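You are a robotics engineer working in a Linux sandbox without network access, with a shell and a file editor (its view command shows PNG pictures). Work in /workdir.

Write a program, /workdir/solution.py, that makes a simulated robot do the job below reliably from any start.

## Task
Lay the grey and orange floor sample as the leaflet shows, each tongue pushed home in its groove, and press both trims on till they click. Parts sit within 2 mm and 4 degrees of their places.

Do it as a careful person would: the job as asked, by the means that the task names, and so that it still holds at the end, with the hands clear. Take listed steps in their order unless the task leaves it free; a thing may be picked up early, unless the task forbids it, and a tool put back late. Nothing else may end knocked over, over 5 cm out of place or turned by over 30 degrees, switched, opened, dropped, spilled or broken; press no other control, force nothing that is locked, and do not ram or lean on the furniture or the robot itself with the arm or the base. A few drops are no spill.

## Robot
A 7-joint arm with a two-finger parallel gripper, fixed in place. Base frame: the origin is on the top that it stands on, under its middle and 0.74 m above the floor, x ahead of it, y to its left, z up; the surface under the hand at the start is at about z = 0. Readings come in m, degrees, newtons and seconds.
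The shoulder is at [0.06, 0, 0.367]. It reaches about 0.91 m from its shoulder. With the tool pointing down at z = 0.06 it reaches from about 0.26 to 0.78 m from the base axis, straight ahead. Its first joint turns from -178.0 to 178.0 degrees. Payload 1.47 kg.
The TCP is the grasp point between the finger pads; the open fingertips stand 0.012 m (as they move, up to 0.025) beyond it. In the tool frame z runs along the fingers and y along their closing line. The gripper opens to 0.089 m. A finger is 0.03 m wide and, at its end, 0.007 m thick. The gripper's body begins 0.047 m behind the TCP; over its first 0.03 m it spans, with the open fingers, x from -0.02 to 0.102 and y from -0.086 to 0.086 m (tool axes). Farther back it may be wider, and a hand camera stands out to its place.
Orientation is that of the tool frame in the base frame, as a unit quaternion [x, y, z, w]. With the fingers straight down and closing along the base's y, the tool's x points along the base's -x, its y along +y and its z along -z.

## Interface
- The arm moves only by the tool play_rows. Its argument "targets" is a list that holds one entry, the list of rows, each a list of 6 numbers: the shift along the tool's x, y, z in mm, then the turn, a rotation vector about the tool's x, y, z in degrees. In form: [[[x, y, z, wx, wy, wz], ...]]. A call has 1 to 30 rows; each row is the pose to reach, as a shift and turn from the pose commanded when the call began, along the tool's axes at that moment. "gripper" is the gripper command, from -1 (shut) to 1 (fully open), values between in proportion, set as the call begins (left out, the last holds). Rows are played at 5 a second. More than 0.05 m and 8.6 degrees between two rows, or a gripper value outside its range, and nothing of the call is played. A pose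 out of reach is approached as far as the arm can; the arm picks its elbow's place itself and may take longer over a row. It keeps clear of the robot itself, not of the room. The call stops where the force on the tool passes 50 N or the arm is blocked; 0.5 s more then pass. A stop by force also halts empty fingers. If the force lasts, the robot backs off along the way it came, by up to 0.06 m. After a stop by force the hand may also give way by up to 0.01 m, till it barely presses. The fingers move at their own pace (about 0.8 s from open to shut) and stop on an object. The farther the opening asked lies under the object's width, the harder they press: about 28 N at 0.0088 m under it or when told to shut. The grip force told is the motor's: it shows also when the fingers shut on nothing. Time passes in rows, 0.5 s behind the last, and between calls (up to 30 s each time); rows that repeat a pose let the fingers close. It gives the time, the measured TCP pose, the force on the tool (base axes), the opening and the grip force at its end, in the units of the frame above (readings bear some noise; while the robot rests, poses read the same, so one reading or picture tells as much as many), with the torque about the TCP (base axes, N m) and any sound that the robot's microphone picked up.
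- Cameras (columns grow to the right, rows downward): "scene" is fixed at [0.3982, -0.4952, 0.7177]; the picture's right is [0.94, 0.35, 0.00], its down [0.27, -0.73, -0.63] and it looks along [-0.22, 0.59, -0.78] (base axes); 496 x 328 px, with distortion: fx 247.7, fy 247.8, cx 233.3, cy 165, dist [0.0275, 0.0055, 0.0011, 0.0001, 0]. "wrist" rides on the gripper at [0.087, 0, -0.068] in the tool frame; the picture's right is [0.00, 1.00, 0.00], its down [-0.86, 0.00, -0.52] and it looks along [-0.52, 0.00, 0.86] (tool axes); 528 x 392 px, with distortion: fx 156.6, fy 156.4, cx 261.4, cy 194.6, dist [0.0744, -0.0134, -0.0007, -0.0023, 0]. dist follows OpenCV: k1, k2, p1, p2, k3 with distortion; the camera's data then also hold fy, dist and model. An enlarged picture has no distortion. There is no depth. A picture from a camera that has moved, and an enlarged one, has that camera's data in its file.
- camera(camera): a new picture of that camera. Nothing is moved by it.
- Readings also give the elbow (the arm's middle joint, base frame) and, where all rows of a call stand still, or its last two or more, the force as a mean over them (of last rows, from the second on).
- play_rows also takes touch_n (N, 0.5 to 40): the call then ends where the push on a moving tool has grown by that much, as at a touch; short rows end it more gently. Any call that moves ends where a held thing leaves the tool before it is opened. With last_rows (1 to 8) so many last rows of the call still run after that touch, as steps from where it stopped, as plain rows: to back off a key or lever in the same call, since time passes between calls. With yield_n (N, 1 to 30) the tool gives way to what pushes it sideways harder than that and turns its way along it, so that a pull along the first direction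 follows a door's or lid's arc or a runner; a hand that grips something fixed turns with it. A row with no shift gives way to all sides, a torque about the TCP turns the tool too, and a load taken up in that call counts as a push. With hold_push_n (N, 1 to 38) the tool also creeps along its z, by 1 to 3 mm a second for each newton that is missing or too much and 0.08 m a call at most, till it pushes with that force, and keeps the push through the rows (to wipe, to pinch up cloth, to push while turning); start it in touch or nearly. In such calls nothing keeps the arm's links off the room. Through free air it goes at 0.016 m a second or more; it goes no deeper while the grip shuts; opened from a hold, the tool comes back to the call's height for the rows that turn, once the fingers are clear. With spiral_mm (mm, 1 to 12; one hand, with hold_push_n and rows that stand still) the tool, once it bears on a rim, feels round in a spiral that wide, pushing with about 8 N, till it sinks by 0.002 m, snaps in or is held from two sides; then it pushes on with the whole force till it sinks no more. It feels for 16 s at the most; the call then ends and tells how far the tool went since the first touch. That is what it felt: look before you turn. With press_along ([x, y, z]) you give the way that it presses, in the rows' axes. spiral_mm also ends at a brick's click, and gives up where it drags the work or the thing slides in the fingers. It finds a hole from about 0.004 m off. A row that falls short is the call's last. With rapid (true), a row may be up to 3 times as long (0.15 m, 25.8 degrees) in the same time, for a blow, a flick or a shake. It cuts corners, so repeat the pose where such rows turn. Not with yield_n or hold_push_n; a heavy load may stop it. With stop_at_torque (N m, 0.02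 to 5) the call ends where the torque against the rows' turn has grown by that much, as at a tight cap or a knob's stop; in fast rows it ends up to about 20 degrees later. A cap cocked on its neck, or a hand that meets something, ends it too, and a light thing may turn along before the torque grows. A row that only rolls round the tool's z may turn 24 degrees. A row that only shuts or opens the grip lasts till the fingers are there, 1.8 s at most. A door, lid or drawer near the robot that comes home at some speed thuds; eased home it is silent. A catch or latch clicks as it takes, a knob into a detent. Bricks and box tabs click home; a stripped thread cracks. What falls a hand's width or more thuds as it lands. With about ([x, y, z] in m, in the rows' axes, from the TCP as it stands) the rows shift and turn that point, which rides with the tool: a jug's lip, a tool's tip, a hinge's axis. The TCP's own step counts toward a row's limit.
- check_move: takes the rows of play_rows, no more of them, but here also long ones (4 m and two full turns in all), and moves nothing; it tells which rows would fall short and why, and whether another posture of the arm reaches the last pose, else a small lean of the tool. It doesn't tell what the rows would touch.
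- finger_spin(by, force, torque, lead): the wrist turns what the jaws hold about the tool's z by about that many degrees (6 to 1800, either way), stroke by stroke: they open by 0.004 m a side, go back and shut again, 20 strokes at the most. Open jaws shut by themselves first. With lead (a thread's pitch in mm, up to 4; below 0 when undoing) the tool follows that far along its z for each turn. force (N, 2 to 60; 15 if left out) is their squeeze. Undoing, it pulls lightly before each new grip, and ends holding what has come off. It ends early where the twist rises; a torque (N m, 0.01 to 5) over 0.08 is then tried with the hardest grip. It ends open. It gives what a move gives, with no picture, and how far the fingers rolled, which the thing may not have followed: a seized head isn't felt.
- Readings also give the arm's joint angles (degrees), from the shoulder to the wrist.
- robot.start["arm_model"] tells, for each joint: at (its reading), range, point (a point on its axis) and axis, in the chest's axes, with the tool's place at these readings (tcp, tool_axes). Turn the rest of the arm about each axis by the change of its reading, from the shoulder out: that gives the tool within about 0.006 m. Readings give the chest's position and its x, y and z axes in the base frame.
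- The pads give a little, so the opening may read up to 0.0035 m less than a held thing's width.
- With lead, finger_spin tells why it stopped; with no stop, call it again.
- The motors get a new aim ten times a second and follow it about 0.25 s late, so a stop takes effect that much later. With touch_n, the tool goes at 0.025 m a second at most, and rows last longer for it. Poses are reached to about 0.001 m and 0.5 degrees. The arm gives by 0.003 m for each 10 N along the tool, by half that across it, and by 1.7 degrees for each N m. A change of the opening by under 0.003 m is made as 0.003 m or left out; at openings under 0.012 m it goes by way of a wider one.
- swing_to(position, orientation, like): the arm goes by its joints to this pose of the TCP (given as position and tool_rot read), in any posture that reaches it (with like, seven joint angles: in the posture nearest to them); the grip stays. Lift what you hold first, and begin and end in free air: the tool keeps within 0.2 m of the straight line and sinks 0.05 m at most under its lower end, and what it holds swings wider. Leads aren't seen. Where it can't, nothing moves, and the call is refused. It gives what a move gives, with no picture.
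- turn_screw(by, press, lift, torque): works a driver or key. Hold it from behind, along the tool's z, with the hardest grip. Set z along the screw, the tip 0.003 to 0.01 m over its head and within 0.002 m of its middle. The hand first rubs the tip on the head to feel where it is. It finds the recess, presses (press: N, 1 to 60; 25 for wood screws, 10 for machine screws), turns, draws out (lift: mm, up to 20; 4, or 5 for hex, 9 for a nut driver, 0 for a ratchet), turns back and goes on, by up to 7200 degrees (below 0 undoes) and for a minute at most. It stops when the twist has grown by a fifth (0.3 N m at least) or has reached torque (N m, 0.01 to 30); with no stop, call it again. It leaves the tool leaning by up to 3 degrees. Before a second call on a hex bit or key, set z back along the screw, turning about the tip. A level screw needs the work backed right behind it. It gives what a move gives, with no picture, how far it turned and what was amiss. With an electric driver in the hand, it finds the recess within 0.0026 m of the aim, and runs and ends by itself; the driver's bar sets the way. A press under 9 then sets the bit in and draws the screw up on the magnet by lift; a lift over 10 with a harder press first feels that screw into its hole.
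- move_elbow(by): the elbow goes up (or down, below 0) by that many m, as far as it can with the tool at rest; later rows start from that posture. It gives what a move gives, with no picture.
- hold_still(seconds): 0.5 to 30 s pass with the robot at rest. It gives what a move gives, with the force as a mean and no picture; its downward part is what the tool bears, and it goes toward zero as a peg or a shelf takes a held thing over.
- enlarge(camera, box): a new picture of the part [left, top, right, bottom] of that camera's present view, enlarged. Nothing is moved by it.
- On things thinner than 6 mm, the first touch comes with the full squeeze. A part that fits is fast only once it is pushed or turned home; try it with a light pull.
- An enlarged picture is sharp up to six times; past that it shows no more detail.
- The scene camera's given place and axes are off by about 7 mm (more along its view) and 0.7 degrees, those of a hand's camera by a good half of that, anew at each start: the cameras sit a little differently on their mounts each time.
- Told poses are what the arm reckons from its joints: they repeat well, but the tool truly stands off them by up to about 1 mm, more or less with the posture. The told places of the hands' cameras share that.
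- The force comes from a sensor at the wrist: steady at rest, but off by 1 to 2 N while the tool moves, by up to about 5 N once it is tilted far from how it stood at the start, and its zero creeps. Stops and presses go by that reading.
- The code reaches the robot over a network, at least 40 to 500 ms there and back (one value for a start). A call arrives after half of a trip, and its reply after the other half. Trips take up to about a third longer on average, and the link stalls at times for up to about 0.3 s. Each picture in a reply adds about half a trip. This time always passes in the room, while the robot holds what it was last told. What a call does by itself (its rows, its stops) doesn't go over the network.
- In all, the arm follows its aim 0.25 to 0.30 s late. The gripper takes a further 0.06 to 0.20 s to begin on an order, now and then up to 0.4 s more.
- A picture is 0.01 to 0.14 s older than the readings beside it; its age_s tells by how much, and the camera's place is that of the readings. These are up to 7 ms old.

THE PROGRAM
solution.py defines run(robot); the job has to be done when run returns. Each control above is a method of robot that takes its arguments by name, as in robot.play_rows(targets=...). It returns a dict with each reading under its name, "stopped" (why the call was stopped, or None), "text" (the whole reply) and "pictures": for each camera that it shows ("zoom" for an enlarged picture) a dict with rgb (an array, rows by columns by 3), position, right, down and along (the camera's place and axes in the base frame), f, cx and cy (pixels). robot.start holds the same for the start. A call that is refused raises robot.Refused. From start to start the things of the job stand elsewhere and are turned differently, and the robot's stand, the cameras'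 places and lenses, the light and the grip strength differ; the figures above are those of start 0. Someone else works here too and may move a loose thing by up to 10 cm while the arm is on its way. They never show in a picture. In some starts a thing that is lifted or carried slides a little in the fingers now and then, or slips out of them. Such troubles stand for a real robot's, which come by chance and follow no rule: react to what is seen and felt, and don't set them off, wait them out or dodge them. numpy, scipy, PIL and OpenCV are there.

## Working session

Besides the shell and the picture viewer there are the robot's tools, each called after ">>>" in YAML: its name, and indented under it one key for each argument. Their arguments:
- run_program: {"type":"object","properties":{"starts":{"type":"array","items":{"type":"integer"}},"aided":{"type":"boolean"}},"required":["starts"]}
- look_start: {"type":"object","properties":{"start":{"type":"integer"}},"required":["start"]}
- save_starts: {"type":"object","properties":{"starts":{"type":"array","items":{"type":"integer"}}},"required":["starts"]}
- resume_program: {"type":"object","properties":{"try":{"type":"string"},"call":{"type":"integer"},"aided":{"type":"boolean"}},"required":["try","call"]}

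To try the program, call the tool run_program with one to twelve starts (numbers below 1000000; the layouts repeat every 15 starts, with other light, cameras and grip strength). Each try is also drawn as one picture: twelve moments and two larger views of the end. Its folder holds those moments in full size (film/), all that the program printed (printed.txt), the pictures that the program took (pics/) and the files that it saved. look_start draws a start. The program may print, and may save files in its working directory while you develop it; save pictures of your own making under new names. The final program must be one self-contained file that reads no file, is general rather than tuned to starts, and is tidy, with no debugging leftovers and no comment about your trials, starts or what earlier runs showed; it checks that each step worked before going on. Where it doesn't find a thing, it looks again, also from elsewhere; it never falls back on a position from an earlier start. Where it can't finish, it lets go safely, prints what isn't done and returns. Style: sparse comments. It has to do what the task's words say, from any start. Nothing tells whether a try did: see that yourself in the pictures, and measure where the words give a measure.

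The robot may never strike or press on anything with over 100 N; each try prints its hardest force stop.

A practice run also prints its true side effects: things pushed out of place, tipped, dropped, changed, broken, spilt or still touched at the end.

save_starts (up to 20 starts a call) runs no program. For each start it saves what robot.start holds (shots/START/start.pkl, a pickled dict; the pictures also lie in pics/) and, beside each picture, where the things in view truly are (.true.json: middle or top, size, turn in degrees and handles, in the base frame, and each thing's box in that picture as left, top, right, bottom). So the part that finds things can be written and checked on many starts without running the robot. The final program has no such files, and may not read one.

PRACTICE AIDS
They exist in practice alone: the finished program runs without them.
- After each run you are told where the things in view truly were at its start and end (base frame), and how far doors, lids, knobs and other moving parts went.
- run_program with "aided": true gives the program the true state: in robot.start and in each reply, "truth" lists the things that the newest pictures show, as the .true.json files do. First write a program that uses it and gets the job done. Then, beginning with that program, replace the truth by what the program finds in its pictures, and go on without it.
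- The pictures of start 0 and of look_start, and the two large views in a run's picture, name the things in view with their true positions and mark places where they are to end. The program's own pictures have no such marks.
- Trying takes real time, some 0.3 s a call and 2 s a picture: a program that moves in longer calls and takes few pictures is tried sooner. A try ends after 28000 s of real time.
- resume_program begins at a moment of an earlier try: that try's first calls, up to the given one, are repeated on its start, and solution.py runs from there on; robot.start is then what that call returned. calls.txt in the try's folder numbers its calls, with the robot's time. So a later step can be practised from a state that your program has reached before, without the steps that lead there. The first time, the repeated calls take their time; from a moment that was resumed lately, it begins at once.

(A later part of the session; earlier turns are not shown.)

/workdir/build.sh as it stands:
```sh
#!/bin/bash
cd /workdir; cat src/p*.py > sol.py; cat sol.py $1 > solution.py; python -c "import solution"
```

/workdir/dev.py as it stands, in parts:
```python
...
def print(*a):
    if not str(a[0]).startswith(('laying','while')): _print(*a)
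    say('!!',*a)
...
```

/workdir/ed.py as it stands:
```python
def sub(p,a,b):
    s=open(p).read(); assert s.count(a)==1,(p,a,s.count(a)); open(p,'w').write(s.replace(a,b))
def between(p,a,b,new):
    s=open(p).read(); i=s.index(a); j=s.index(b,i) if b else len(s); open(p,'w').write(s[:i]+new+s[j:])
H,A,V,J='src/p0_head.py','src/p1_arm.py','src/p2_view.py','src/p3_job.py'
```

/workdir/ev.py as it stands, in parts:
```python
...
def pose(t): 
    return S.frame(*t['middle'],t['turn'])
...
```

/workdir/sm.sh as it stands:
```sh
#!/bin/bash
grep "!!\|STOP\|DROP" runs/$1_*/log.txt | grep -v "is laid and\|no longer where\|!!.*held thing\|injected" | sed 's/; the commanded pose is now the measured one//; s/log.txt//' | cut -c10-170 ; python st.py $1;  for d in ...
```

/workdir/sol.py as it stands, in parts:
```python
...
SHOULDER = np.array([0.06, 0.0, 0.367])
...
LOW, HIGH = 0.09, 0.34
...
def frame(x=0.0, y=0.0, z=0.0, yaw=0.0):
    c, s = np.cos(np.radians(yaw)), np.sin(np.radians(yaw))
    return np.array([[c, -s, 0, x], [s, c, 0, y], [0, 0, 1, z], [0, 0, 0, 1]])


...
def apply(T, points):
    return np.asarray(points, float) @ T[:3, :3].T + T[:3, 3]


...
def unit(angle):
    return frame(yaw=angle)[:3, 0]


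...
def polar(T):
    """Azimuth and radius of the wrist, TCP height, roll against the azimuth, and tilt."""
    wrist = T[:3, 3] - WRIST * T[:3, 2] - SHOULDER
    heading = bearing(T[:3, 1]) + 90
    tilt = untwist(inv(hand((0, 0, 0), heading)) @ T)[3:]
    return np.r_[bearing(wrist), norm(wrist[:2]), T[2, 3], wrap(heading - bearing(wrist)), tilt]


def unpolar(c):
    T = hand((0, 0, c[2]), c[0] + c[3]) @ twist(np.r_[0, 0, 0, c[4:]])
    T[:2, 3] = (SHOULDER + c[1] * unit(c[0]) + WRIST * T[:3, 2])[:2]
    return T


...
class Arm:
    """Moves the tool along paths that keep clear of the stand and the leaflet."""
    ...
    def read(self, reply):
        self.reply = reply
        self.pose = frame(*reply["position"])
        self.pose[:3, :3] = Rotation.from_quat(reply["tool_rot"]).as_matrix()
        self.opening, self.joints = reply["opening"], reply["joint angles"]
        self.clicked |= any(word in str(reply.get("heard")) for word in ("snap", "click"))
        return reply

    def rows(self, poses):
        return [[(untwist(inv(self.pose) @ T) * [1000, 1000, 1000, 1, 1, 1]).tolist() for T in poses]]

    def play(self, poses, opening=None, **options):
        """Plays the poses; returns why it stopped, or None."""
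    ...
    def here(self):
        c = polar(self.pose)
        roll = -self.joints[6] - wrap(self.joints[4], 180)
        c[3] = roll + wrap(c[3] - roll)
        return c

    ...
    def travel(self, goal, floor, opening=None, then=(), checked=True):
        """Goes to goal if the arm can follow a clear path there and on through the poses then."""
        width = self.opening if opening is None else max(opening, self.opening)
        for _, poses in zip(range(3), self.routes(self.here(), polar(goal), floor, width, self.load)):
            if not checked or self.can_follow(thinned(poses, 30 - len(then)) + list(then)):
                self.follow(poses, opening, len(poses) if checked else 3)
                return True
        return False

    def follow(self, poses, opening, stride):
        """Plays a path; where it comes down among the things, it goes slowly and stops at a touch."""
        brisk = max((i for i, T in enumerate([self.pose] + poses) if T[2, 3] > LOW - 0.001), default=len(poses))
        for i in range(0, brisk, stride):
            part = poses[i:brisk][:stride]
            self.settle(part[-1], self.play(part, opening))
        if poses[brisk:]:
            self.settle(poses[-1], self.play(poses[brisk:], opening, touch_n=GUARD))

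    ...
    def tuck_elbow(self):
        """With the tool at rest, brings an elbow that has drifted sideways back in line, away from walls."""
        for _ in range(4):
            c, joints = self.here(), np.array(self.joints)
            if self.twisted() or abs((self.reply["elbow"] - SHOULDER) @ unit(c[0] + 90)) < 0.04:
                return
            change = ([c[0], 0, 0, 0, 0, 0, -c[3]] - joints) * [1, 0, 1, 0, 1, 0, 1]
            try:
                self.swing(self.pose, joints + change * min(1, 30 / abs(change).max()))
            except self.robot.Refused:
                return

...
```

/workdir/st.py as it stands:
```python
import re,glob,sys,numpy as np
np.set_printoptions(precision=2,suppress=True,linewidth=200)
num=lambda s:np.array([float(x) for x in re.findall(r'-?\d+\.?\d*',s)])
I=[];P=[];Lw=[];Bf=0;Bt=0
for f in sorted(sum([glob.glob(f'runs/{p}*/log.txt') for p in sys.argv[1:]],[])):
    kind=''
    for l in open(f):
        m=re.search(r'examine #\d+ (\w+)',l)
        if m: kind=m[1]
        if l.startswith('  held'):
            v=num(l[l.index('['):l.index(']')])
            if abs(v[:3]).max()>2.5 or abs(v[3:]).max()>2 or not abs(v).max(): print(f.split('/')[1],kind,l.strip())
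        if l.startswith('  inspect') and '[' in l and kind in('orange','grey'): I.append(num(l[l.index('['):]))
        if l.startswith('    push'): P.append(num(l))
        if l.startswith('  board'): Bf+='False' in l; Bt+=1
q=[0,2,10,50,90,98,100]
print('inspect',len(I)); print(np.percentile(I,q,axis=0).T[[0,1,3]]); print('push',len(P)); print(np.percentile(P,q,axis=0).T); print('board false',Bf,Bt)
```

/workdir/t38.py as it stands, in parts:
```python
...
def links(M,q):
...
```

View /workdir/runs/040_start106/film.png

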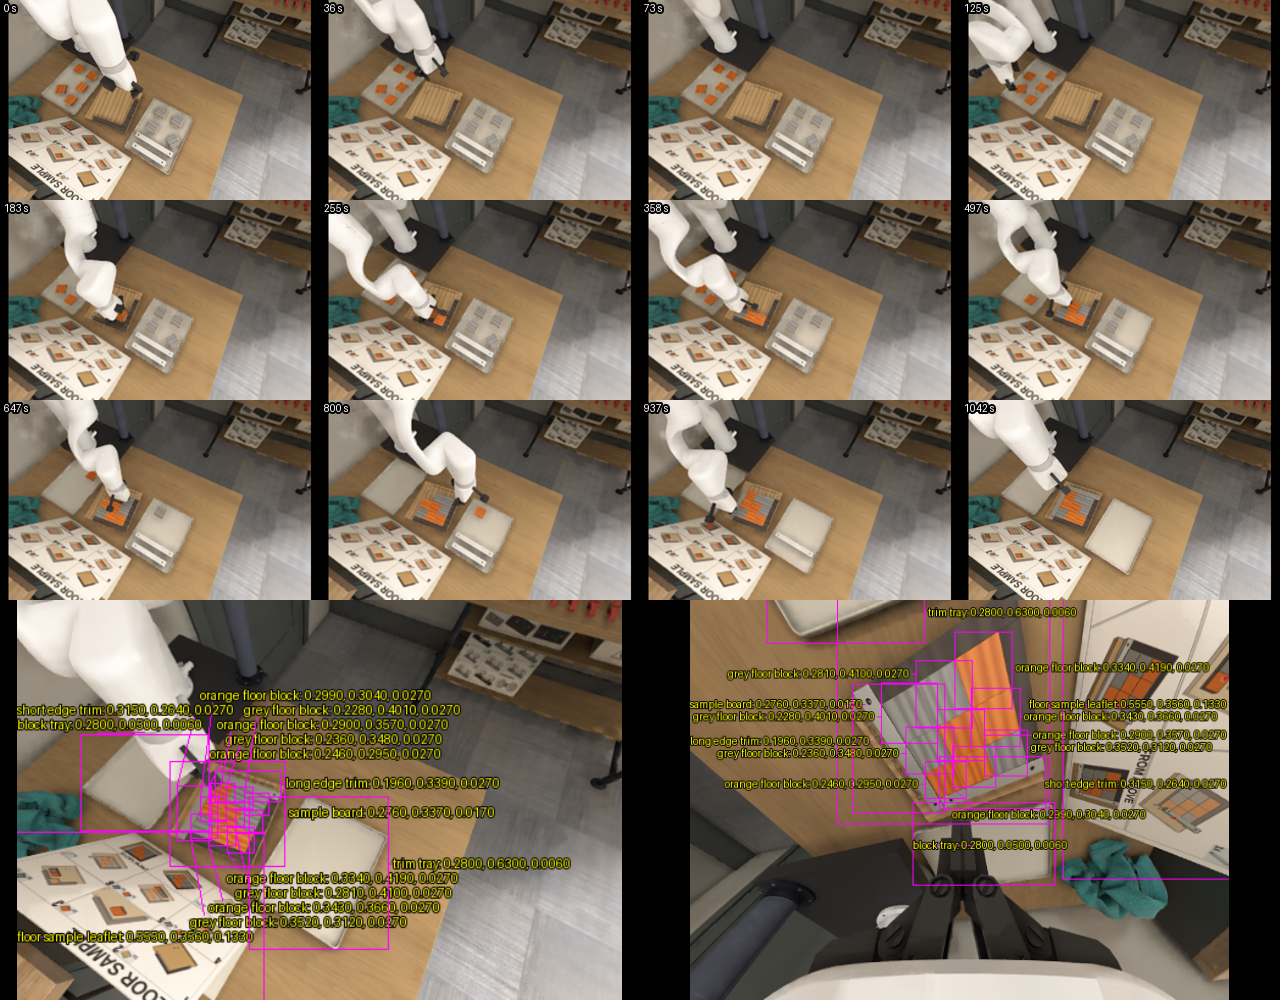

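```bash
cd /workdir && grep -l move_elbow *.py runs/*/solution.py 2>/dev/null | head; grep -l move_elbow runs/*/calls.txt | head -3; grep -n "finger came\|examine\|feel pick\|pick #" runs/040_start112/log.txt | sed -n '1,60p' | grep -B2 -A3 "finger came" | cut -c1-170; echo; sed -n '/^10 examine/,$p' runs/040_start114/log.txt | grep -v "nofollow" | cut -c1-150
```

```text
best_sol_025.py
runs/016_start0/solution.py
runs/018_start0/solution.py
runs/018_start1/solution.py
runs/018_start2/solution.py
runs/019_start2/solution.py
runs/020_start10/solution.py
runs/020_start4/solution.py
runs/020_start6/solution.py
runs/020_start7/solution.py
runs/016_start0/calls.txt
runs/018_start0/calls.txt
runs/018_start1/calls.txt
79:5 examine #49 orange (array([  17.17, -348.6 ,   18.  ]), 130, 0.0)
89:    feel pick 5.9 z 32.2 [0.4 0.8 1.4] 
90:!! laying the orange block: a finger came down on something
92:5 examine #53 orange (array([ 150.32, -375.01,   18.  ]), 90, 0.0)
93:  pick #55 [-76.87   0.39   0.07  76.99  -0.23   0.23  -0.  ] op 57.2 shift [-0.    0.62 -0.68 -0.12] [-89.  20.  10. 145. -12.  15. -68.] 
102:6 examine #60 grey (array([ 631.81, -281.37,   18.  ]), -180, 0.0)
--
125:8 examine #74 orange (array([  16.91, -348.96,   18.  ]), 130, 0.0)
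126:    feel pick 6.0 z 32.5 [0.2 0.7 1.6] 
127:!! laying the orange block: a finger came down on something
129:8 examine #78 orange (array([  16.43, -349.05,   18.  ]), 130, 0.0)
130:    feel pick 5.8 z 32.3 [-0.1  0.4  1.2] 
131:!! laying the orange block: a finger came down on something
133:8 examine #82 orange (array([  16.46, -349.15,   18.  ]), 130, 0.0)
134:  pick #84 [-97.     0.35   0.07 -43.48   0.07   0.15   0.  ] op 57.6 shift [ 0.73  0.08 -0.9  -0.34] [-113.   16.   12.  152.  -15.   13.   54.] STAGING
137:8 examine #86 orange (array([ 631.64, -187.67,   18.  ]), -90, 0.0)

10 examine #84 long (array([ 680.86, -402.64,   18.  ]), 0, 0.0)
  pick #86 [-36.5    0.68   0.09  36.44   0.35  18.06   0.06] op 24.1 shift [ 0.99  0.72 -0.38  0.09] [-49.  67.  24.  63. -15.  39. -31.] 
  held #87 [-0.8  -0.44 -0.27  0.01  0.93  0.01] op 24.1
  board #88 True [ 0.16  0.32  0.12 -0.07] 0.55
  lower 30.7 True [-0.7  0.7  1.1] [  0.35 -35.36  18.99]
  held #89 [ 0.62 -0.05  0.4  -0.   -1.16  0.04] op 24.1
  board #90 True [-0.09  0.17  0.11 -0.04] 0.56
  lower 28.2 False [-1.2 -1.1  2.1] [  0.36 -35.15  17.6 ]
  board #91 True [-0.11  0.03 -0.33  0.05] 0.58
  inspect #92 [ 0.38 -5.    0.    0.5 ]
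!! laying the long trim: the part is not home
  scan #93 ['l0.72', 'l0.65']
10 examine #96 long (array([ 309.54, -336.49,   40.29]), 97, 9.8)
  pick #98 [-59.7    0.41   0.09 -23.21   9.44  -2.83  -0.23] op 24.1 shift [0.28 0.57 0.21 0.09] [-50.  20.  -4. 139.  31.  22.  -1.] 
  held #99 [-0.23 -0.19 -0.96  0.02  0.17 -0.08] op 24.1
  board #100 True [-0.17 -0.12  0.12 -0.03] 0.5
  lower 27.1 False [-0.8  0.3 -0.3] [  0.42 -29.41   0.32]
  board #101 True [ 0.14 -0.24 -0.09 -0.  ] 0.59
  inspect #102 [ 0.14 -1.2   0.   -0.2 ]
    feel press_home 7.0 z 60.8 [-0.5  0.5  0.8] 
    heard snap z 59.4 [-1.6  1.1  2.2]
    feel press_home 5.8 z 61.9 [-0.6  0.3  0.6] 
    heard None z 61.6 [-1.4  0.8  2.5]
    feel press_home 5.5 z 59.4 [-0.5  0.4  0.3] 
    heard None z 59.3 [-1.8  0.9  1.7]
  board #103 True [-0.06  0.43 -0.2   0.  ] 0.59
!! The floor sample is laid and both trims have clicked on.
```

```bash
cd /workdir && grep -n -B12 -A6 move_elbow best_sol_025.py | cut -c1-140; grep -c move_elbow runs/025_*/calls.txt | tr '\n' ' '; python - <<'E'
import pickle,glob,numpy as np,sol as S
np.set_printoptions(precision=2,suppress=True,linewidth=200)
for f in sorted(glob.glob('runs/0[23]*/reads.pkl')):
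    M,RL=pickle.load(open(f,'rb'))
    print(f.split('/')[1],end=' ')
E
```

```text
315-            if stage == "unwound" and options and not self.load:
316-                self.unwind()
317-            for option in options:
318-                worth_trying = stage != "as it is" or option[0] < options[0][0] + 0.9
319-                if worth_trying and self.travel(option[1], floor, opening, option[2], stage != "step by step"):
320-                    return option
321-        raise Trouble("no way to reach the spot")
322-
323-    def twisted(self):
324-        return abs(self.joints[2]) > 90 or abs(self.joints[4]) > 100
325-
326-    def raise_elbow(self):
327:        self.read(self.robot.move_elbow(by=0.3))
328-
329-    def unwind(self):
330-        """Puts the arm into its plain posture, high up where the upper arm stands upright."""
331-        c = self.here()
332-        c[1:3] = 0.43, HIGH + 0.05
333-        try:
runs/025_start45/calls.txt:31 runs/025_start47/calls.txt:31 runs/025_start48/calls.txt:31 runs/025_start49/calls.txt:31 runs/025_start50/calls.txt:31 runs/025_start51/calls.txt:31 runs/025_start52/calls.txt:37 runs/025_start54/calls.txt:33 runs/025_start55/calls.txt:33 runs/025_start56/calls.txt:31 runs/025_start58/calls.txt:44 runs/025_start68/calls.txt:37 030_start60 031_start60 032_start66 032_start70 032_start71 032_start72 032_start73 032_start74 032_start75 032_start76 032_start77 032_start78 032_start79 032_start80 035_start103 036_start103 036_start104 036_start44 036_start70 036_start85 036_start98 037_start98 038_start103 039_start98 
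```

```bash
cd /workdir && awk '$2>97 && $2<117' runs/040_start106/calls.txt | grep -v check_move | tr '\n' ';'; cat sol.py > solution.py; cat >> solution.py <<'E'

def run(robot):
    np.set_printoptions(precision=2,suppress=True,linewidth=200)
    a=Arm(robot)
    def show(t): print(t,np.round(polar(a.pose)[:6],2),np.round(a.joints),a.reply['elbow'],round(a.reply['clock'],1),a.reply['stopped'])
    show('start')
    r=robot.check_move(targets=a.rows([frame(z=.01)@a.pose])); print(r)
    b=np.r_[6.37,.28,.16,81.28,0,30,0]; c=a.here()
    P=[unpolar(c+(b-c)*(i+1)/10) for i in range(10)]
    a.read(robot.move_elbow(by=0.3)); show('elbow'); print(a.reply['text'][:300])
    for i in range(0,10,2):
        a.play(P[i:i+2]); show('row %d'%(i+2))
        if i in(2,6,8):
            a.read(robot.move_elbow(by=0.3)); show('  elbow')
    a.read(robot.move_elbow(by=0.3)); show('  elbow')
E
```

```text
71 98.4 s play_rows;72 99.9 s swing_to;73 100.1 s enlarge;83 111.7 s play_rows;84 115.5 s play_rows;85 116.7 s swing_to;
```

>>> resume_program:
  try: "040_start106"
  call: 83

```text
start 106: the program ran to its end; ended at 124 s after 11 calls; force stops 0; side effects: none; picture: runs/041_start106/film.png
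truly, at the start (base frame, m): sample board middle [0.276, 0.337, 0.017], turned -80.0 degrees; orange floor block middle [0.189, 0.102, 0.011], turned -90.0 degrees; orange floor block middle [0.185, 0.002, 0.011], turned 0.0 degrees; grey floor block middle [0.189, 0.682, 0.011], turned -90.0 degrees; grey floor block middle [0.189, 0.582, 0.011], turned -90.0 degrees; orange floor block middle [0.282, 0.098, 0.011], turned 180.0 degrees; orange floor block middle [0.35, 0.004, 0.011], turned -149.0 degrees; grey floor block middle [0.286, 0.708, 0.011], turned -32.0 degrees; grey floor block middle [0.282, 0.582, 0.011], turned -90.0 degrees; orange floor block middle [0.375, 0.098, 0.011], turned 180.0 degrees; long edge trim middle [0.35, 0.63, 0.011], turned -90.0 degrees; short edge trim middle [0.402, 0.63, 0.011], turned 0.0 degrees; trim tray middle [0.28, 0.63, 0.006], turned -90.0 degrees; floor sample leaflet middle [0.555, 0.356, 0.133], turned -91.0 degrees
truly, at the end (base frame, m): sample board middle [0.276, 0.337, 0.017], turned -80.0 degrees; orange floor block middle [0.189, 0.102, 0.011], turned -90.0 degrees; orange floor block middle [0.258, -0.011, 0.011], turned 2.0 degrees; grey floor block middle [0.189, 0.682, 0.011], turned -90.0 degrees; grey floor block middle [0.189, 0.582, 0.011], turned -90.0 degrees; orange floor block middle [0.282, 0.098, 0.011], turned -180.0 degrees; orange floor block middle [0.35, 0.004, 0.011], turned -149.0 degrees; grey floor block middle [0.286, 0.708, 0.011], turned -32.0 degrees; grey floor block middle [0.282, 0.582, 0.011], turned -90.0 degrees; orange floor block middle [0.375, 0.098, 0.011], turned -180.0 degrees; long edge trim middle [0.35, 0.63, 0.011], turned -90.0 degrees; short edge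 trim middle [0.402, 0.63, 0.011], turned 0.0 degrees; block tray middle [0.28, 0.05, 0.006], turned -90.0 degrees; floor sample leaflet middle [0.555, 0.356, 0.133], turned -91.0 degrees; teal t-shirt middle [0.569, -0.089, 0.035], its own corners (two of the hem, then the upper outer ends) [[0.593, -0.149, 0.001], [0.546, -0.098, 0.001], [0.58, 0.017, 0.001], [0.608, -0.064, 0.001]], the middle of its top edge [0.59, -0.073, 0.077], 17% lying open
start [16.96  0.31  0.2   8.74 -0.05 29.94] [ 81.  -5. -66. 159.  -8.  -6.  -3.] [0.1069, -0.011, 0.6611] 111.7 None
{'stopped': None, 'text': 'every row is in reach', 'every row is in reach': '', 'pictures': {}}
elbow [17.18  0.31  0.2   8.45 -0.29 30.  ] [ 81.  -5. -66. 159.  -8.  -6.  -3.] [0.107, -0.01, 0.661] 112.9 None
clock: 112.9
position: [0.4715, 0.1451, 0.2011]
tool_rot: [0.942, 0.215, 0.253, -0.055]
wrist_force: [-1.4, -0.4, -1.1]
ft_torque: [0.1, -0.26, -0.02]
opening: 0.068
finger_force: 0.0
joint angles: [81.3, -4.7, -65.5, 158.8, -8.2, -6.5, -2.6]
elbow: [0.107, -0.01, 0.661]
out of reach, approached as 
row 2 [14.95  0.31  0.19 23.03  0.08 30.07] [ 97. -12. -83. 160. -11.  -6. -16.] [0.1181, -0.0501, 0.6548] 114.1 None
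row 4 [12.66  0.3   0.18 37.93 -0.17 29.93] [ 96. -19. -86. 162. -18.  -3. -26.] [0.122, -0.0881, 0.645] 115.2 None
  elbow [12.68  0.3   0.19 37.86 -0.15 29.9 ] [ 92. -11. -65. 156.  65.   3. -90.] [0.109, -0.0311, 0.659] 117.4 None
row 6 [10.58  0.29  0.18 52.61  0.07 29.97] [ 86. -15. -63. 160.  56.   8. -96.] [0.1029, -0.0541, 0.6561] 118.5 None
row 8 [ 8.61  0.29  0.17 66.51  0.01 29.83] [  81.  -17.  -61.  162.   47.   13. -102.] [0.096, -0.07, 0.6541] 119.5 None
  elbow [ 8.56  0.29  0.17 66.39 -0.01 29.92] [  71.  -13.  -50.  161.   58.   17. -109.] [0.088, -0.0418, 0.66] 120.7 None
row 10 [ 6.18  0.28  0.16 81.45  0.22 30.25] [  66.  -16.  -50.  164.   47.   23. -115.] [0.0778, -0.0599, 0.6579] 121.8 None
  elbow [ 6.15  0.28  0.16 81.31  0.26 30.25] [  44.  -11.  -27.  163.   57.   28. -122.] [0.07, -0.0229, 0.6641] 123.1 None
  elbow [ 6.18  0.28  0.16 81.29  0.26 30.25] [  44.  -11.  -27.  163.   57.   28. -122.] [0.07, -0.0229, 0.6641] 124.1 None
```

```bash
cd /workdir && python - <<'E'
from ed import *
sub(A,"self.follow(poses, opening, len(poses) if checked else 3)","self.follow(poses, opening, len(poses) if checked and self.load else 4)")
sub(A,'''        for i in range(0, brisk, stride):
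            part =''','''        for i in range(0, brisk, stride):
            if not self.load and self.pose[2, 3] > LOW - 0.001 and self.elbow_aside() > 0.06:
                self.read(self.robot.move_elbow(by=0.3))
            part =''')
sub(A,'''    def twisted(self):''','''    def elbow_aside(self):
        return abs((self.reply["elbow"] - SHOULDER) @ unit(polar(self.pose)[0] + 90))

    def twisted(self):''')
sub(A,'''            c, joints = self.here(), np.array(self.joints)
            if self.twisted() or abs((self.reply["elbow"] - SHOULDER) @ unit(c[0] + 90)) < 0.04:
                return
''','''            if self.twisted() or self.elbow_aside() < 0.04:
                return
            c, joints = self.here(), np.array(self.joints)
''')
E
./build.sh dev.py; cat > t66.py <<'E'
# how far the arm's links get toward the wall (leaflet x) and the pole
import pickle,glob,sys,numpy as np,sol as S
from t38 import links
for f in sorted(glob.glob(f'runs/{sys.argv[1]}_*/reads.pkl')):
    M,RL=pickle.load(open(f,'rb')); lf=[r['leaflet'] for r in RL if r['leaflet'] is not None][-1]; Li=np.linalg.inv(lf); rows=[]
    for r in RL[2:]:
        L=links(M,r['joints']); by='/'.join(b for b in r['by'] if b not in('play','travel','travel_to_best','attempt','work','lay','run','fetch','follow','settle','slide'))
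        rows.append((S.apply(Li,L[:3])[:,0].max(),S.apply(Li,r['pose']@np.array([[0,0,-.247,1],[.087,0,-.07,1]]).T[:, :].dot(np.eye(2)))[0,0] if 0 else S.apply(Li@r['pose'],[(0,0,-.247),(.087,0,-.07)])[:,0].max(),np.hypot(*(L[:3,:2]-[-.11,.17]).T).min(),by[:34]))
    c=open(f.replace('reads.pkl','calls.txt')).read()
    print(f.split('/')[1][9:],'sh %.2f'%S.apply(Li,S.SHOULDER)[0],'| elbow %.2f %s'%max((r[0],r[3]) for r in rows),'| hand %.2f %s'%max((r[1],r[3]) for r in rows),'| pole %.2f'%min(r[2] for r in rows),'| me',c.count('move_elbow'),'sw',c.count('swing_to'))
E
python t66.py 040
```

```text
105 sh 0.31 | elbow 0.46 survey | hand 0.44 hover/scan/find | pole 0.12 | me 0 sw 12
106 sh 0.36 | elbow 0.56 hover/examine/find | hand 0.57 swing/unwind/pick | pole 0.16 | me 0 sw 15
107 sh 0.33 | elbow 0.48 rise_high/glimpse_board/survey | hand 0.44 pick | pole 0.11 | me 0 sw 7
108 sh -0.37 | elbow -0.04 feel/pick | hand 0.39 grip/pick | pole 0.11 | me 0 sw 5
109 sh 0.30 | elbow 0.39 survey | hand 0.43 pick | pole 0.11 | me 0 sw 5
110 sh 0.32 | elbow 0.53 hover/examine/find | hand 0.41 hover/examine/find | pole 0.04 | me 0 sw 7
111 sh 0.34 | elbow 0.41 hover/scan/find | hand 0.38 hover/examine/find | pole 0.11 | me 0 sw 8
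112 sh 0.31 | elbow 0.46 survey | hand 0.42 pick | pole 0.13 | me 0 sw 10
113 sh 0.29 | elbow 0.40 survey | hand 0.36 hover/examine/find | pole 0.12 | me 0 sw 7
114 sh 0.33 | elbow 0.44 hover/examine/find | hand 0.40 hover/examine/find | pole 0.11 | me 0 sw 6
115 sh 0.05 | elbow 0.24 feel/pick | hand 0.44 pick | pole 0.11 | me 0 sw 8
116 sh 0.30 | elbow 0.37 hover/examine/find | hand 0.37 hover/examine/find | pole 0.12 | me 0 sw 6
```

>>> run_program:
  starts: [121,136,122,125,126,127,128,118,119,117]

```text
start 121: the program ran to its end; ended at 966 s after 870 calls; force stops 0; side effects: none; picture: runs/042_start121/film.png
truly, at the start (base frame, m): sample board middle [0.276, 0.337, 0.017], turned -80.0 degrees; orange floor block middle [0.189, 0.102, 0.011], turned -90.0 degrees; orange floor block middle [0.185, 0.002, 0.011], turned 0.0 degrees; grey floor block middle [0.189, 0.682, 0.011], turned -90.0 degrees; grey floor block middle [0.189, 0.582, 0.011], turned -90.0 degrees; orange floor block middle [0.282, 0.098, 0.011], turned 180.0 degrees; orange floor block middle [0.35, 0.004, 0.011], turned -149.0 degrees; grey floor block middle [0.286, 0.708, 0.011], turned -32.0 degrees; grey floor block middle [0.282, 0.582, 0.011], turned -90.0 degrees; orange floor block middle [0.375, 0.098, 0.011], turned 180.0 degrees; long edge trim middle [0.35, 0.63, 0.011], turned -90.0 degrees; short edge trim middle [0.402, 0.63, 0.011], turned 0.0 degrees; trim tray middle [0.28, 0.63, 0.006], turned -90.0 degrees
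truly, at the end (base frame, m): sample board middle [0.276, 0.337, 0.017], turned -80.0 degrees; orange floor block middle [0.343, 0.366, 0.027], turned -80.0 degrees; orange floor block middle [0.334, 0.419, 0.027], turned -80.0 degrees; grey floor block middle [0.281, 0.41, 0.027], turned -80.0 degrees; grey floor block middle [0.236, 0.348, 0.027], turned -80.0 degrees; orange floor block middle [0.29, 0.357, 0.027], turned -80.0 degrees; orange floor block middle [0.299, 0.304, 0.027], turned -80.0 degrees; grey floor block middle [0.352, 0.313, 0.027], turned -80.0 degrees; grey floor block middle [0.227, 0.401, 0.027], turned -80.0 degrees; orange floor block middle [0.245, 0.295, 0.027], turned -80.0 degrees; long edge trim middle [0.196, 0.339, 0.027], turned -81.0 degrees; short edge trim middle [0.315, 0.264, 0.027], turned -80.0 degrees; floor sample leaflet middle [0.555, 0.356, 0.133], turned -91.0 degrees; block tray middle [0.28, 0.05, 0.006], turned -90.0 degrees; trim tray middle [0.28, 0.63, 0.006], turned -90.0 degrees
The floor sample is laid and both trims have clicked on.
cpu 38

start 136: the program ran to its end; ended at 1224 s after 905 calls; force stops 0; side effects: none; picture: runs/042_start136/film.png
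truly, at the start (base frame, m): sample board middle [0.276, 0.337, 0.017], turned -80.0 degrees; orange floor block middle [0.189, 0.102, 0.011], turned -90.0 degrees; orange floor block middle [0.185, 0.002, 0.011], turned 0.0 degrees; grey floor block middle [0.189, 0.682, 0.011], turned -90.0 degrees; grey floor block middle [0.189, 0.582, 0.011], turned -90.0 degrees; orange floor block middle [0.282, 0.098, 0.011], turned 180.0 degrees; orange floor block middle [0.35, 0.004, 0.011], turned -149.0 degrees; grey floor block middle [0.286, 0.708, 0.011], turned -32.0 degrees; grey floor block middle [0.282, 0.582, 0.011], turned -90.0 degrees; orange floor block middle [0.375, 0.098, 0.011], turned 180.0 degrees; long edge trim middle [0.35, 0.63, 0.011], turned -90.0 degrees; short edge trim middle [0.402, 0.63, 0.011], turned 0.0 degrees; floor sample leaflet middle [0.555, 0.356, 0.133], turned -91.0 degrees; block tray middle [0.28, 0.05, 0.006], turned -90.0 degrees
truly, at the end (base frame, m): sample board middle [0.276, 0.337, 0.017], turned -80.0 degrees; orange floor block middle [0.343, 0.366, 0.027], turned -80.0 degrees; orange floor block middle [0.334, 0.419, 0.027], turned -80.0 degrees; grey floor block middle [0.281, 0.41, 0.027], turned -80.0 degrees; grey floor block middle [0.236, 0.348, 0.027], turned -80.0 degrees; orange floor block middle [0.29, 0.357, 0.027], turned -80.0 degrees; orange floor block middle [0.299, 0.304, 0.027], turned -81.0 degrees; grey floor block middle [0.352, 0.312, 0.027], turned -80.0 degrees; grey floor block middle [0.228, 0.401, 0.027], turned -80.0 degrees; orange floor block middle [0.245, 0.295, 0.027], turned -81.0 degrees; long edge trim middle [0.196, 0.339, 0.027], turned -80.0 degrees; short edge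 trim middle [0.315, 0.264, 0.027], turned -80.0 degrees; floor sample leaflet middle [0.555, 0.356, 0.133], turned -91.0 degrees; block tray middle [0.28, 0.05, 0.006], turned -90.0 degrees; trim tray middle [0.28, 0.63, 0.006], turned -90.0 degrees
The floor sample is laid and both trims have clicked on.
cpu 46

start 122: the program ran to its end; ended at 1206 s after 948 calls; force stops 0; side effects: none; picture: runs/042_start122/film.png
truly, at the start (base frame, m): sample board middle [0.508, 0.01, 0.017], turned -133.0 degrees; orange floor block middle [0.276, -0.061, 0.011], turned -135.0 degrees; orange floor block middle [0.242, -0.188, 0.011], turned 94.0 degrees; grey floor block middle [0.686, 0.349, 0.011], turned -135.0 degrees; grey floor block middle [0.615, 0.278, 0.011], turned -135.0 degrees; orange floor block middle [0.339, -0.13, 0.011], turned 135.0 degrees; orange floor block middle [0.294, -0.264, 0.011], turned -28.0 degrees; grey floor block middle [0.774, 0.307, 0.011], turned -67.0 degrees; grey floor block middle [0.681, 0.212, 0.011], turned -135.0 degrees; orange floor block middle [0.405, -0.195, 0.011], turned 135.0 degrees; long edge trim middle [0.764, 0.198, 0.011], turned -135.0 degrees; short edge trim middle [0.8, 0.162, 0.011], turned -45.0 degrees; floor sample leaflet middle [0.688, -0.156, 0.133], turned -135.0 degrees; block tray middle [0.304, -0.163, 0.006], turned -135.0 degrees
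truly, at the end (base frame, m): sample board middle [0.508, 0.01, 0.017], turned -133.0 degrees; orange floor block middle [0.609, 0.014, 0.027], turned -133.0 degrees; orange floor block middle [0.572, -0.026, 0.027], turned -133.0 degrees; grey floor block middle [0.569, 0.051, 0.027], turned -133.0 degrees; grey floor block middle [0.493, 0.048, 0.027], turned -133.0 degrees; orange floor block middle [0.532, 0.011, 0.027], turned -133.0 degrees; orange floor block middle [0.495, -0.028, 0.027], turned -133.0 degrees; grey floor block middle [0.535, -0.065, 0.027], turned -133.0 degrees; grey floor block middle [0.53, 0.088, 0.027], turned -133.0 degrees; orange floor block middle [0.456, 0.009, 0.027], turned -133.0 degrees; long edge trim middle [0.461, 0.075, 0.027], turned -133.0 degrees; short edge trim middle [0.474, -0.065, 0.027], turned -133.0 degrees; floor sample leaflet middle [0.688, -0.156, 0.133], turned -135.0 degrees; block tray middle [0.304, -0.163, 0.006], turned -135.0 degrees; trim tray middle [0.714, 0.248, 0.006], turned -135.0 degrees
The floor sample is laid and both trims have clicked on.
cpu 47

start 125: the program ran to its end; ended at 989 s after 840 calls; force stops 0; side effects: none; picture: runs/042_start125/film.png
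truly, at the start (base frame, m): sample board middle [0.387, -0.3, 0.017], turned 179.0 degrees; orange floor block middle [0.152, -0.189, 0.011], turned 180.0 degrees; orange floor block middle [0.042, -0.253, 0.011], turned 7.0 degrees; grey floor block middle [0.732, -0.189, 0.011], turned 180.0 degrees; grey floor block middle [0.632, -0.189, 0.011], turned 180.0 degrees; orange floor block middle [0.148, -0.282, 0.011], turned 90.0 degrees; orange floor block middle [0.027, -0.338, 0.011], turned 115.0 degrees; grey floor block middle [0.749, -0.281, 0.011], turned -144.0 degrees; grey floor block middle [0.632, -0.282, 0.011], turned 180.0 degrees; orange floor block middle [0.148, -0.375, 0.011], turned 90.0 degrees; long edge trim middle [0.68, -0.35, 0.011], turned 180.0 degrees; short edge trim middle [0.68, -0.402, 0.011], turned -90.0 degrees; trim tray middle [0.68, -0.28, 0.006], turned 180.0 degrees; floor sample leaflet middle [0.374, -0.55, 0.133], turned 180.0 degrees
truly, at the end (base frame, m): sample board middle [0.387, -0.301, 0.017], turned 179.0 degrees; orange floor block middle [0.457, -0.372, 0.027], turned 179.0 degrees; orange floor block middle [0.403, -0.372, 0.027], turned 179.0 degrees; grey floor block middle [0.458, -0.318, 0.027], turned 179.0 degrees; grey floor block middle [0.404, -0.264, 0.027], turned 179.0 degrees; orange floor block middle [0.404, -0.318, 0.027], turned 179.0 degrees; orange floor block middle [0.35, -0.317, 0.027], turned 179.0 degrees; grey floor block middle [0.349, -0.371, 0.027], turned 179.0 degrees; grey floor block middle [0.458, -0.264, 0.027], turned 179.0 degrees; orange floor block middle [0.35, -0.263, 0.027], turned 179.0 degrees; long edge trim middle [0.402, -0.222, 0.027], turned 180.0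 degrees; short edge trim middle [0.308, -0.327, 0.027], turned 179.0 degrees; floor sample leaflet middle [0.374, -0.55, 0.133], turned 180.0 degrees; block tray middle [0.1, -0.28, 0.006], turned 180.0 degrees; trim tray middle [0.68, -0.28, 0.006], turned 180.0 degrees
The floor sample is laid and both trims have clicked on.
cpu 39

start 126: the program ran to its end; ended at 1250 s after 856 calls; force stops 0; side effects: none; picture: runs/042_start126/film.png
truly, at the start (base frame, m): sample board middle [0.371, -0.345, 0.017], turned -175.0 degrees; orange floor block middle [0.152, -0.239, 0.011], turned 180.0 degrees; orange floor block middle [0.052, -0.235, 0.011], turned -90.0 degrees; grey floor block middle [0.732, -0.239, 0.011], turned 180.0 degrees; grey floor block middle [0.632, -0.239, 0.011], turned 180.0 degrees; orange floor block middle [0.148, -0.332, 0.011], turned 90.0 degrees; orange floor block middle [0.067, -0.364, 0.011], turned 102.0 degrees; grey floor block middle [0.714, -0.322, 0.011], turned -54.0 degrees; grey floor block middle [0.632, -0.332, 0.011], turned 180.0 degrees; orange floor block middle [0.148, -0.425, 0.011], turned 90.0 degrees; long edge trim middle [0.68, -0.4, 0.011], turned -180.0 degrees; short edge trim middle [0.68, -0.452, 0.011], turned -90.0 degrees; teal t-shirt middle [-0.039, -0.619, 0.035], its own corners (two of the hem, then the upper outer ends) [[-0.099, -0.643, 0.001], [-0.048, -0.596, 0.001], [0.067, -0.63, 0.001], [-0.014, -0.658, 0.001]], the middle of its top edge [-0.023, -0.64, 0.077], 17% lying open; block tray middle [0.1, -0.33, 0.006], turned 180.0 degrees
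truly, at the end (base frame, m): sample board middle [0.372, -0.345, 0.017], turned -175.0 degrees; orange floor block middle [0.394, -0.414, 0.027], turned -175.0 degrees; orange floor block middle [0.448, -0.41, 0.027], turned -175.0 degrees; grey floor block middle [0.444, -0.356, 0.027], turned -175.0 degrees; grey floor block middle [0.385, -0.306, 0.027], turned -175.0 degrees; orange floor block middle [0.39, -0.36, 0.027], turned -175.0 degrees; orange floor block middle [0.336, -0.365, 0.027], turned -175.0 degrees; grey floor block middle [0.34, -0.419, 0.027], turned -175.0 degrees; grey floor block middle [0.439, -0.302, 0.027], turned -175.0 degrees; orange floor block middle [0.331, -0.311, 0.027], turned -175.0 degrees; long edge trim middle [0.38, -0.265, 0.027], turned -175.0 degrees; short edge trim middle [0.295, -0.378, 0.027], turned -175.0 degrees; floor sample leaflet middle [0.39, -0.6, 0.133], turned -180.0 degrees; block tray middle [0.1, -0.33, 0.006], turned 180.0 degrees; trim tray middle [0.68, -0.33, 0.006], turned -180.0 degrees
The floor sample is laid and both trims have clicked on.
cpu 39

start 127: the program ran to its end; ended at 1430 s after 1004 calls; force stops 0; side effects: none; picture: runs/042_start127/film.png
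truly, at the start (base frame, m): sample board middle [0.382, -0.248, 0.017], turned 4.0 degrees; orange floor block middle [0.152, -0.189, 0.011], turned 180.0 degrees; orange floor block middle [0.052, -0.185, 0.011], turned -90.0 degrees; grey floor block middle [0.732, -0.189, 0.011], turned 180.0 degrees; grey floor block middle [0.632, -0.189, 0.011], turned 180.0 degrees; orange floor block middle [0.148, -0.282, 0.011], turned 90.0 degrees; orange floor block middle [0.016, -0.35, 0.011], turned 130.0 degrees; grey floor block middle [0.732, -0.278, 0.011], turned -90.0 degrees; grey floor block middle [0.632, -0.282, 0.011], turned 180.0 degrees; orange floor block middle [0.148, -0.375, 0.011], turned 90.0 degrees; long edge trim middle [0.68, -0.35, 0.011], turned 180.0 degrees; short edge trim middle [0.68, -0.402, 0.011], turned -90.0 degrees; block tray middle [0.1, -0.28, 0.006], turned 180.0 degrees; floor sample leaflet middle [0.367, -0.555, 0.133], turned -180.0 degrees
truly, at the end (base frame, m): sample board middle [0.382, -0.248, 0.017], turned 4.0 degrees; orange floor block middle [0.361, -0.178, 0.027], turned 4.0 degrees; orange floor block middle [0.307, -0.182, 0.027], turned 4.0 degrees; grey floor block middle [0.31, -0.236, 0.027], turned 3.0 degrees; grey floor block middle [0.367, -0.286, 0.027], turned 4.0 degrees; orange floor block middle [0.364, -0.232, 0.027], turned 3.0 degrees; orange floor block middle [0.422, -0.283, 0.027], turned 4.0 degrees; grey floor block middle [0.415, -0.175, 0.027], turned 4.0 degrees; grey floor block middle [0.314, -0.29, 0.027], turned 4.0 degrees; orange floor block middle [0.418, -0.229, 0.027], turned 4.0 degrees; long edge trim middle [0.372, -0.328, 0.027], turned -176.0 degrees; short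 edge trim middle [0.459, -0.216, 0.027], turned -176.0 degrees; floor sample leaflet middle [0.367, -0.555, 0.133], turned -180.0 degrees; block tray middle [0.098, -0.28, 0.006], turned 180.0 degrees; trim tray middle [0.68, -0.28, 0.006], turned 180.0 degrees
The floor sample is laid and both trims have clicked on.
cpu 53

start 128: the program ran to its end; ended at 975 s after 825 calls; force stops 0; side effects: none; picture: runs/042_start128/film.png
truly, at the start (base frame, m): sample board middle [0.339, -0.245, 0.017], turned 168.0 degrees; orange floor block middle [0.102, -0.189, 0.011], turned 180.0 degrees; orange floor block middle [0.002, -0.185, 0.011], turned -90.0 degrees; grey floor block middle [0.689, -0.18, 0.011], turned 178.0 degrees; grey floor block middle [0.589, -0.177, 0.011], turned 178.0 degrees; orange floor block middle [0.098, -0.282, 0.011], turned 90.0 degrees; orange floor block middle [0.01, -0.349, 0.011], turned 167.0 degrees; grey floor block middle [0.663, -0.261, 0.011], turned -169.0 degrees; grey floor block middle [0.586, -0.27, 0.011], turned 178.0 degrees; orange floor block middle [0.098, -0.375, 0.011], turned 90.0 degrees; long edge trim middle [0.632, -0.34, 0.011], turned 178.0 degrees; short edge trim middle [0.63, -0.392, 0.011], turned -92.0 degrees; teal t-shirt middle [-0.089, -0.569, 0.035], its own corners (two of the hem, then the upper outer ends) [[-0.149, -0.593, 0.001], [-0.098, -0.546, 0.001], [0.017, -0.58, 0.001], [-0.064, -0.608, 0.001]], the middle of its top edge [-0.073, -0.59, 0.077], 17% lying open; floor sample leaflet middle [0.34, -0.55, 0.133], turned -180.0 degrees; block tray middle [0.05, -0.28, 0.006], turned 180.0 degrees
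truly, at the end (base frame, m): sample board middle [0.339, -0.245, 0.017], turned 168.0 degrees; orange floor block middle [0.394, -0.33, 0.027], turned 168.0 degrees; orange floor block middle [0.341, -0.318, 0.027], turned 168.0 degrees; grey floor block middle [0.405, -0.277, 0.027], turned 168.0 degrees; grey floor block middle [0.364, -0.213, 0.027], turned 168.0 degrees; orange floor block middle [0.352, -0.265, 0.027], turned 168.0 degrees; orange floor block middle [0.299, -0.254, 0.027], turned 168.0 degrees; grey floor block middle [0.288, -0.307, 0.027], turned 168.0 degrees; grey floor block middle [0.417, -0.224, 0.027], turned 168.0 degrees; orange floor block middle [0.311, -0.201, 0.027], turned 168.0 degrees; long edge trim middle [0.371, -0.171, 0.027], turned 168.0 degrees; short edge trim middle [0.257, -0.255, 0.027], turned 168.0 degrees; floor sample leaflet middle [0.34, -0.55, 0.133], turned -180.0 degrees; block tray middle [0.05, -0.28, 0.006], turned 180.0 degrees; trim tray middle [0.634, -0.27, 0.006], turned 178.0 degrees
The floor sample is laid and both trims have clicked on.
cpu 38

start 118: the program ran to its end; ended at 966 s after 848 calls; force stops 0; side effects: none; picture: runs/042_start118/film.png
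truly, at the start (base frame, m): sample board middle [0.379, -0.295, 0.017], turned 178.0 degrees; orange floor block middle [0.152, -0.189, 0.011], turned 180.0 degrees; orange floor block middle [0.052, -0.185, 0.011], turned -90.0 degrees; grey floor block middle [0.732, -0.189, 0.011], turned 180.0 degrees; grey floor block middle [0.632, -0.189, 0.011], turned 180.0 degrees; orange floor block middle [0.148, -0.282, 0.011], turned 90.0 degrees; orange floor block middle [0.055, -0.37, 0.011], turned -109.0 degrees; grey floor block middle [0.732, -0.278, 0.011], turned -90.0 degrees; grey floor block middle [0.632, -0.282, 0.011], turned 180.0 degrees; orange floor block middle [0.148, -0.375, 0.011], turned 90.0 degrees; long edge trim middle [0.68, -0.35, 0.011], turned 180.0 degrees; short edge trim middle [0.68, -0.402, 0.011], turned -90.0 degrees; floor sample leaflet middle [0.39, -0.55, 0.133], turned 180.0 degrees; block tray middle [0.1, -0.28, 0.006], turned 180.0 degrees; teal t-shirt middle [-0.039, -0.569, 0.035], its own corners (two of the hem, then the upper outer ends) [[-0.099, -0.593, 0.001], [-0.048, -0.546, 0.001], [0.067, -0.58, 0.001], [-0.015, -0.608, 0.001]], the middle of its top edge [-0.023, -0.59, 0.077], 17% lying open
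truly, at the end (base frame, m): sample board middle [0.379, -0.295, 0.017], turned 178.0 degrees; orange floor block middle [0.393, -0.366, 0.027], turned 178.0 degrees; orange floor block middle [0.447, -0.368, 0.027], turned 178.0 degrees; grey floor block middle [0.45, -0.314, 0.027], turned 178.0 degrees; grey floor block middle [0.398, -0.258, 0.027], turned 178.0 degrees; orange floor block middle [0.396, -0.312, 0.027], turned 178.0 degrees; orange floor block middle [0.341, -0.31, 0.027], turned 178.0 degrees; grey floor block middle [0.339, -0.364, 0.027], turned 178.0 degrees; grey floor block middle [0.452, -0.26, 0.027], turned 178.0 degrees; orange floor block middle [0.343, -0.256, 0.027], turned 178.0 degrees; long edge trim middle [0.397, -0.216, 0.027], turned 178.0 degrees; short edge trim middle [0.299, -0.318, 0.027], turned 178.0 degrees; floor sample leaflet middle [0.39, -0.55, 0.133], turned 180.0 degrees; block tray middle [0.1, -0.28, 0.006], turned 180.0 degrees; trim tray middle [0.68, -0.28, 0.006], turned 180.0 degrees
The floor sample is laid and both trims have clicked on.
cpu 39

start 119: the program ran to its end; ended at 1320 s after 855 calls; force stops 0; side effects: none; picture: runs/042_start119/film.png
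truly, at the start (base frame, m): sample board middle [0.327, -0.251, 0.017], turned 88.0 degrees; orange floor block middle [0.102, -0.239, 0.011], turned 180.0 degrees; orange floor block middle [0.002, -0.235, 0.011], turned -90.0 degrees; grey floor block middle [0.687, -0.226, 0.011], turned 179.0 degrees; grey floor block middle [0.587, -0.225, 0.011], turned 179.0 degrees; orange floor block middle [0.098, -0.332, 0.011], turned 90.0 degrees; orange floor block middle [0.01, -0.445, 0.011], turned 60.0 degrees; grey floor block middle [0.7, -0.304, 0.011], turned 12.0 degrees; grey floor block middle [0.585, -0.318, 0.011], turned 179.0 degrees; orange floor block middle [0.098, -0.425, 0.011], turned 90.0 degrees; long edge trim middle [0.633, -0.387, 0.011], turned 179.0 degrees; short edge trim middle [0.632, -0.439, 0.011], turned -91.0 degrees; teal t-shirt middle [-0.089, -0.619, 0.035], its own corners (two of the hem, then the upper outer ends) [[-0.149, -0.643, 0.001], [-0.098, -0.596, 0.001], [0.017, -0.63, 0.001], [-0.065, -0.658, 0.001]], the middle of its top edge [-0.073, -0.64, 0.077], 17% lying open; block tray middle [0.05, -0.33, 0.006], turned 180.0 degrees; floor sample leaflet middle [0.34, -0.6, 0.133], turned 180.0 degrees
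truly, at the end (base frame, m): sample board middle [0.327, -0.251, 0.017], turned 88.0 degrees; orange floor block middle [0.254, -0.32, 0.027], turned 88.0 degrees; orange floor block middle [0.256, -0.266, 0.027], turned 88.0 degrees; grey floor block middle [0.308, -0.321, 0.027], turned 88.0 degrees; grey floor block middle [0.364, -0.269, 0.027], turned 88.0 degrees; orange floor block middle [0.31, -0.267, 0.027], turned 88.0 degrees; orange floor block middle [0.365, -0.215, 0.027], turned 88.0 degrees; grey floor block middle [0.257, -0.211, 0.027], turned 88.0 degrees; grey floor block middle [0.362, -0.323, 0.027], turned 88.0 degrees; orange floor block middle [0.311, -0.213, 0.027], turned 88.0 degrees; long edge trim middle [0.405, -0.269, 0.027], turned 88.0 degrees; short edge trim middle [0.303, -0.171, 0.027], turned -92.0 degrees; block tray middle [0.05, -0.33, 0.006], turned 180.0 degrees; trim tray middle [0.634, -0.317, 0.006], turned 179.0 degrees; floor sample leaflet middle [0.34, -0.6, 0.133], turned 180.0 degrees
The floor sample is laid and both trims have clicked on.
cpu 40

start 117: the program ran to its end; ended at 1039 s after 893 calls; force stops 0; side effects: none; picture: runs/042_start117/film.png
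truly, at the start (base frame, m): sample board middle [0.324, 0.279, 0.017], turned -94.0 degrees; orange floor block middle [0.239, 0.052, 0.011], turned -90.0 degrees; orange floor block middle [0.282, -0.065, 0.011], turned 5.0 degrees; grey floor block middle [0.239, 0.632, 0.011], turned -90.0 degrees; grey floor block middle [0.239, 0.532, 0.011], turned -90.0 degrees; orange floor block middle [0.332, 0.048, 0.011], turned 180.0 degrees; orange floor block middle [0.371, -0.042, 0.011], turned -25.0 degrees; grey floor block middle [0.328, 0.632, 0.011], turned 0.0 degrees; grey floor block middle [0.332, 0.532, 0.011], turned -90.0 degrees; orange floor block middle [0.425, 0.048, 0.011], turned 180.0 degrees; long edge trim middle [0.4, 0.58, 0.011], turned -90.0 degrees; short edge trim middle [0.452, 0.58, 0.011], turned 0.0 degrees
truly, at the end (base frame, m): sample board middle [0.325, 0.279, 0.017], turned -94.0 degrees; orange floor block middle [0.4, 0.346, 0.027], turned -94.0 degrees; orange floor block middle [0.396, 0.292, 0.027], turned -94.0 degrees; grey floor block middle [0.346, 0.349, 0.027], turned -94.0 degrees; grey floor block middle [0.289, 0.299, 0.027], turned -94.0 degrees; orange floor block middle [0.343, 0.295, 0.027], turned -94.0 degrees; orange floor block middle [0.339, 0.241, 0.027], turned -94.0 degrees; grey floor block middle [0.393, 0.238, 0.027], turned -94.0 degrees; grey floor block middle [0.292, 0.353, 0.027], turned -94.0 degrees; orange floor block middle [0.285, 0.245, 0.027], turned -94.0 degrees; long edge trim middle [0.247, 0.3, 0.027], turned -94.0 degrees; short edge trim middle [0.346, 0.199, 0.027], turned -94.0 degrees; floor sample leaflet middle [0.6, 0.29, 0.133], turned -90.0 degrees; block tray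 middle [0.33, 0.0, 0.006], turned -90.0 degrees; trim tray middle [0.33, 0.58, 0.006], turned -90.0 degrees
The floor sample is laid and both trims have clicked on.
cpu 45
```

```bash
cd /workdir; ./sm.sh 042 | grep -v " held #"; python t66.py 042
```

```text
start127/:    STOP stopped in row 4: the held thing left the tool [ 0.2 -0.3  0.3] z 74 ['play', 'follow', 'travel', 'travel_to_best', 'bring']
start127/:    STOP stopped in row 1: the held thing left the tool [ 0.  -0.1  0.4] z 76 ['play', 'recover', 'attempt', 'work', 'run']
start127/:    STOP stopped in row 12: the held thing left the tool [-0.1  0.3  0. ] z 78 ['play', 'follow', 'travel', 'travel_to_best', 'bring']
inspect 90
[[-0.89 -0.44 -0.13  0.15  0.57  0.69  0.7 ]
 [-0.87 -0.66 -0.32  0.17  0.41  0.52  0.55]
 [-0.53 -0.34 -0.21 -0.01  0.15  0.28  0.39]]
push 270
[[0.7  1.   1.1  1.6  2.01 2.3  2.7 ]
 [0.7  0.98 1.6  2.7  3.61 4.3  4.9 ]]
board false 1 233
117: 0 11 0 9 0 0 | 118: 0 11 0 1 0 0 | 119: 0 11 0 18 0 0 | 121: 0 11 0 3 1 0 | 122: 0 11 0 15 1 0 | 125: 0 11 0 0 0 1 | 126: 0 11 0 6 1 0 | 127: 0 11 0 39 1 0 | 128: 0 11 0 0 0 0 | 136: 0 11 0 3 3 0 | 
(false pushes, inspects, None, nofollow, unwind, board false)
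117 sh 0.29 | elbow 0.38 bring/set_down | hand 0.45 pick | pole 0.14 | me 2 sw 6
118 sh 0.33 | elbow 0.42 hover/examine/find | hand 0.36 hover/examine/find | pole 0.12 | me 5 sw 6
119 sh 0.28 | elbow 0.40 hover/calibrate | hand 0.42 swing/tuck_elbow/hover/examine/fin | pole 0.10 | me 1 sw 9
121 sh 0.36 | elbow 0.46 hover/scan/find | hand 0.56 swing/unwind/pick | pole 0.14 | me 1 sw 8
122 sh 0.34 | elbow 0.46 hover/scan/find | hand 0.44 feel/pick | pole 0.11 | me 9 sw 5
125 sh 0.32 | elbow 0.42 hover/examine/find | hand 0.41 hover/examine/find | pole 0.13 | me 3 sw 1
126 sh 0.33 | elbow 0.43 hover/scan/find | hand 0.39 hover/examine/find | pole 0.11 | me 4 sw 3
127 sh 0.31 | elbow 0.42 survey | hand 0.42 grip/pick | pole 0.12 | me 3 sw 8
128 sh 0.28 | elbow 0.41 survey | hand 0.37 pick | pole 0.11 | me 2 sw 3
136 sh 0.36 | elbow 0.48 hover/scan/find | hand 0.56 swing/unwind/pick | pole 0.16 | me 9 sw 10
```

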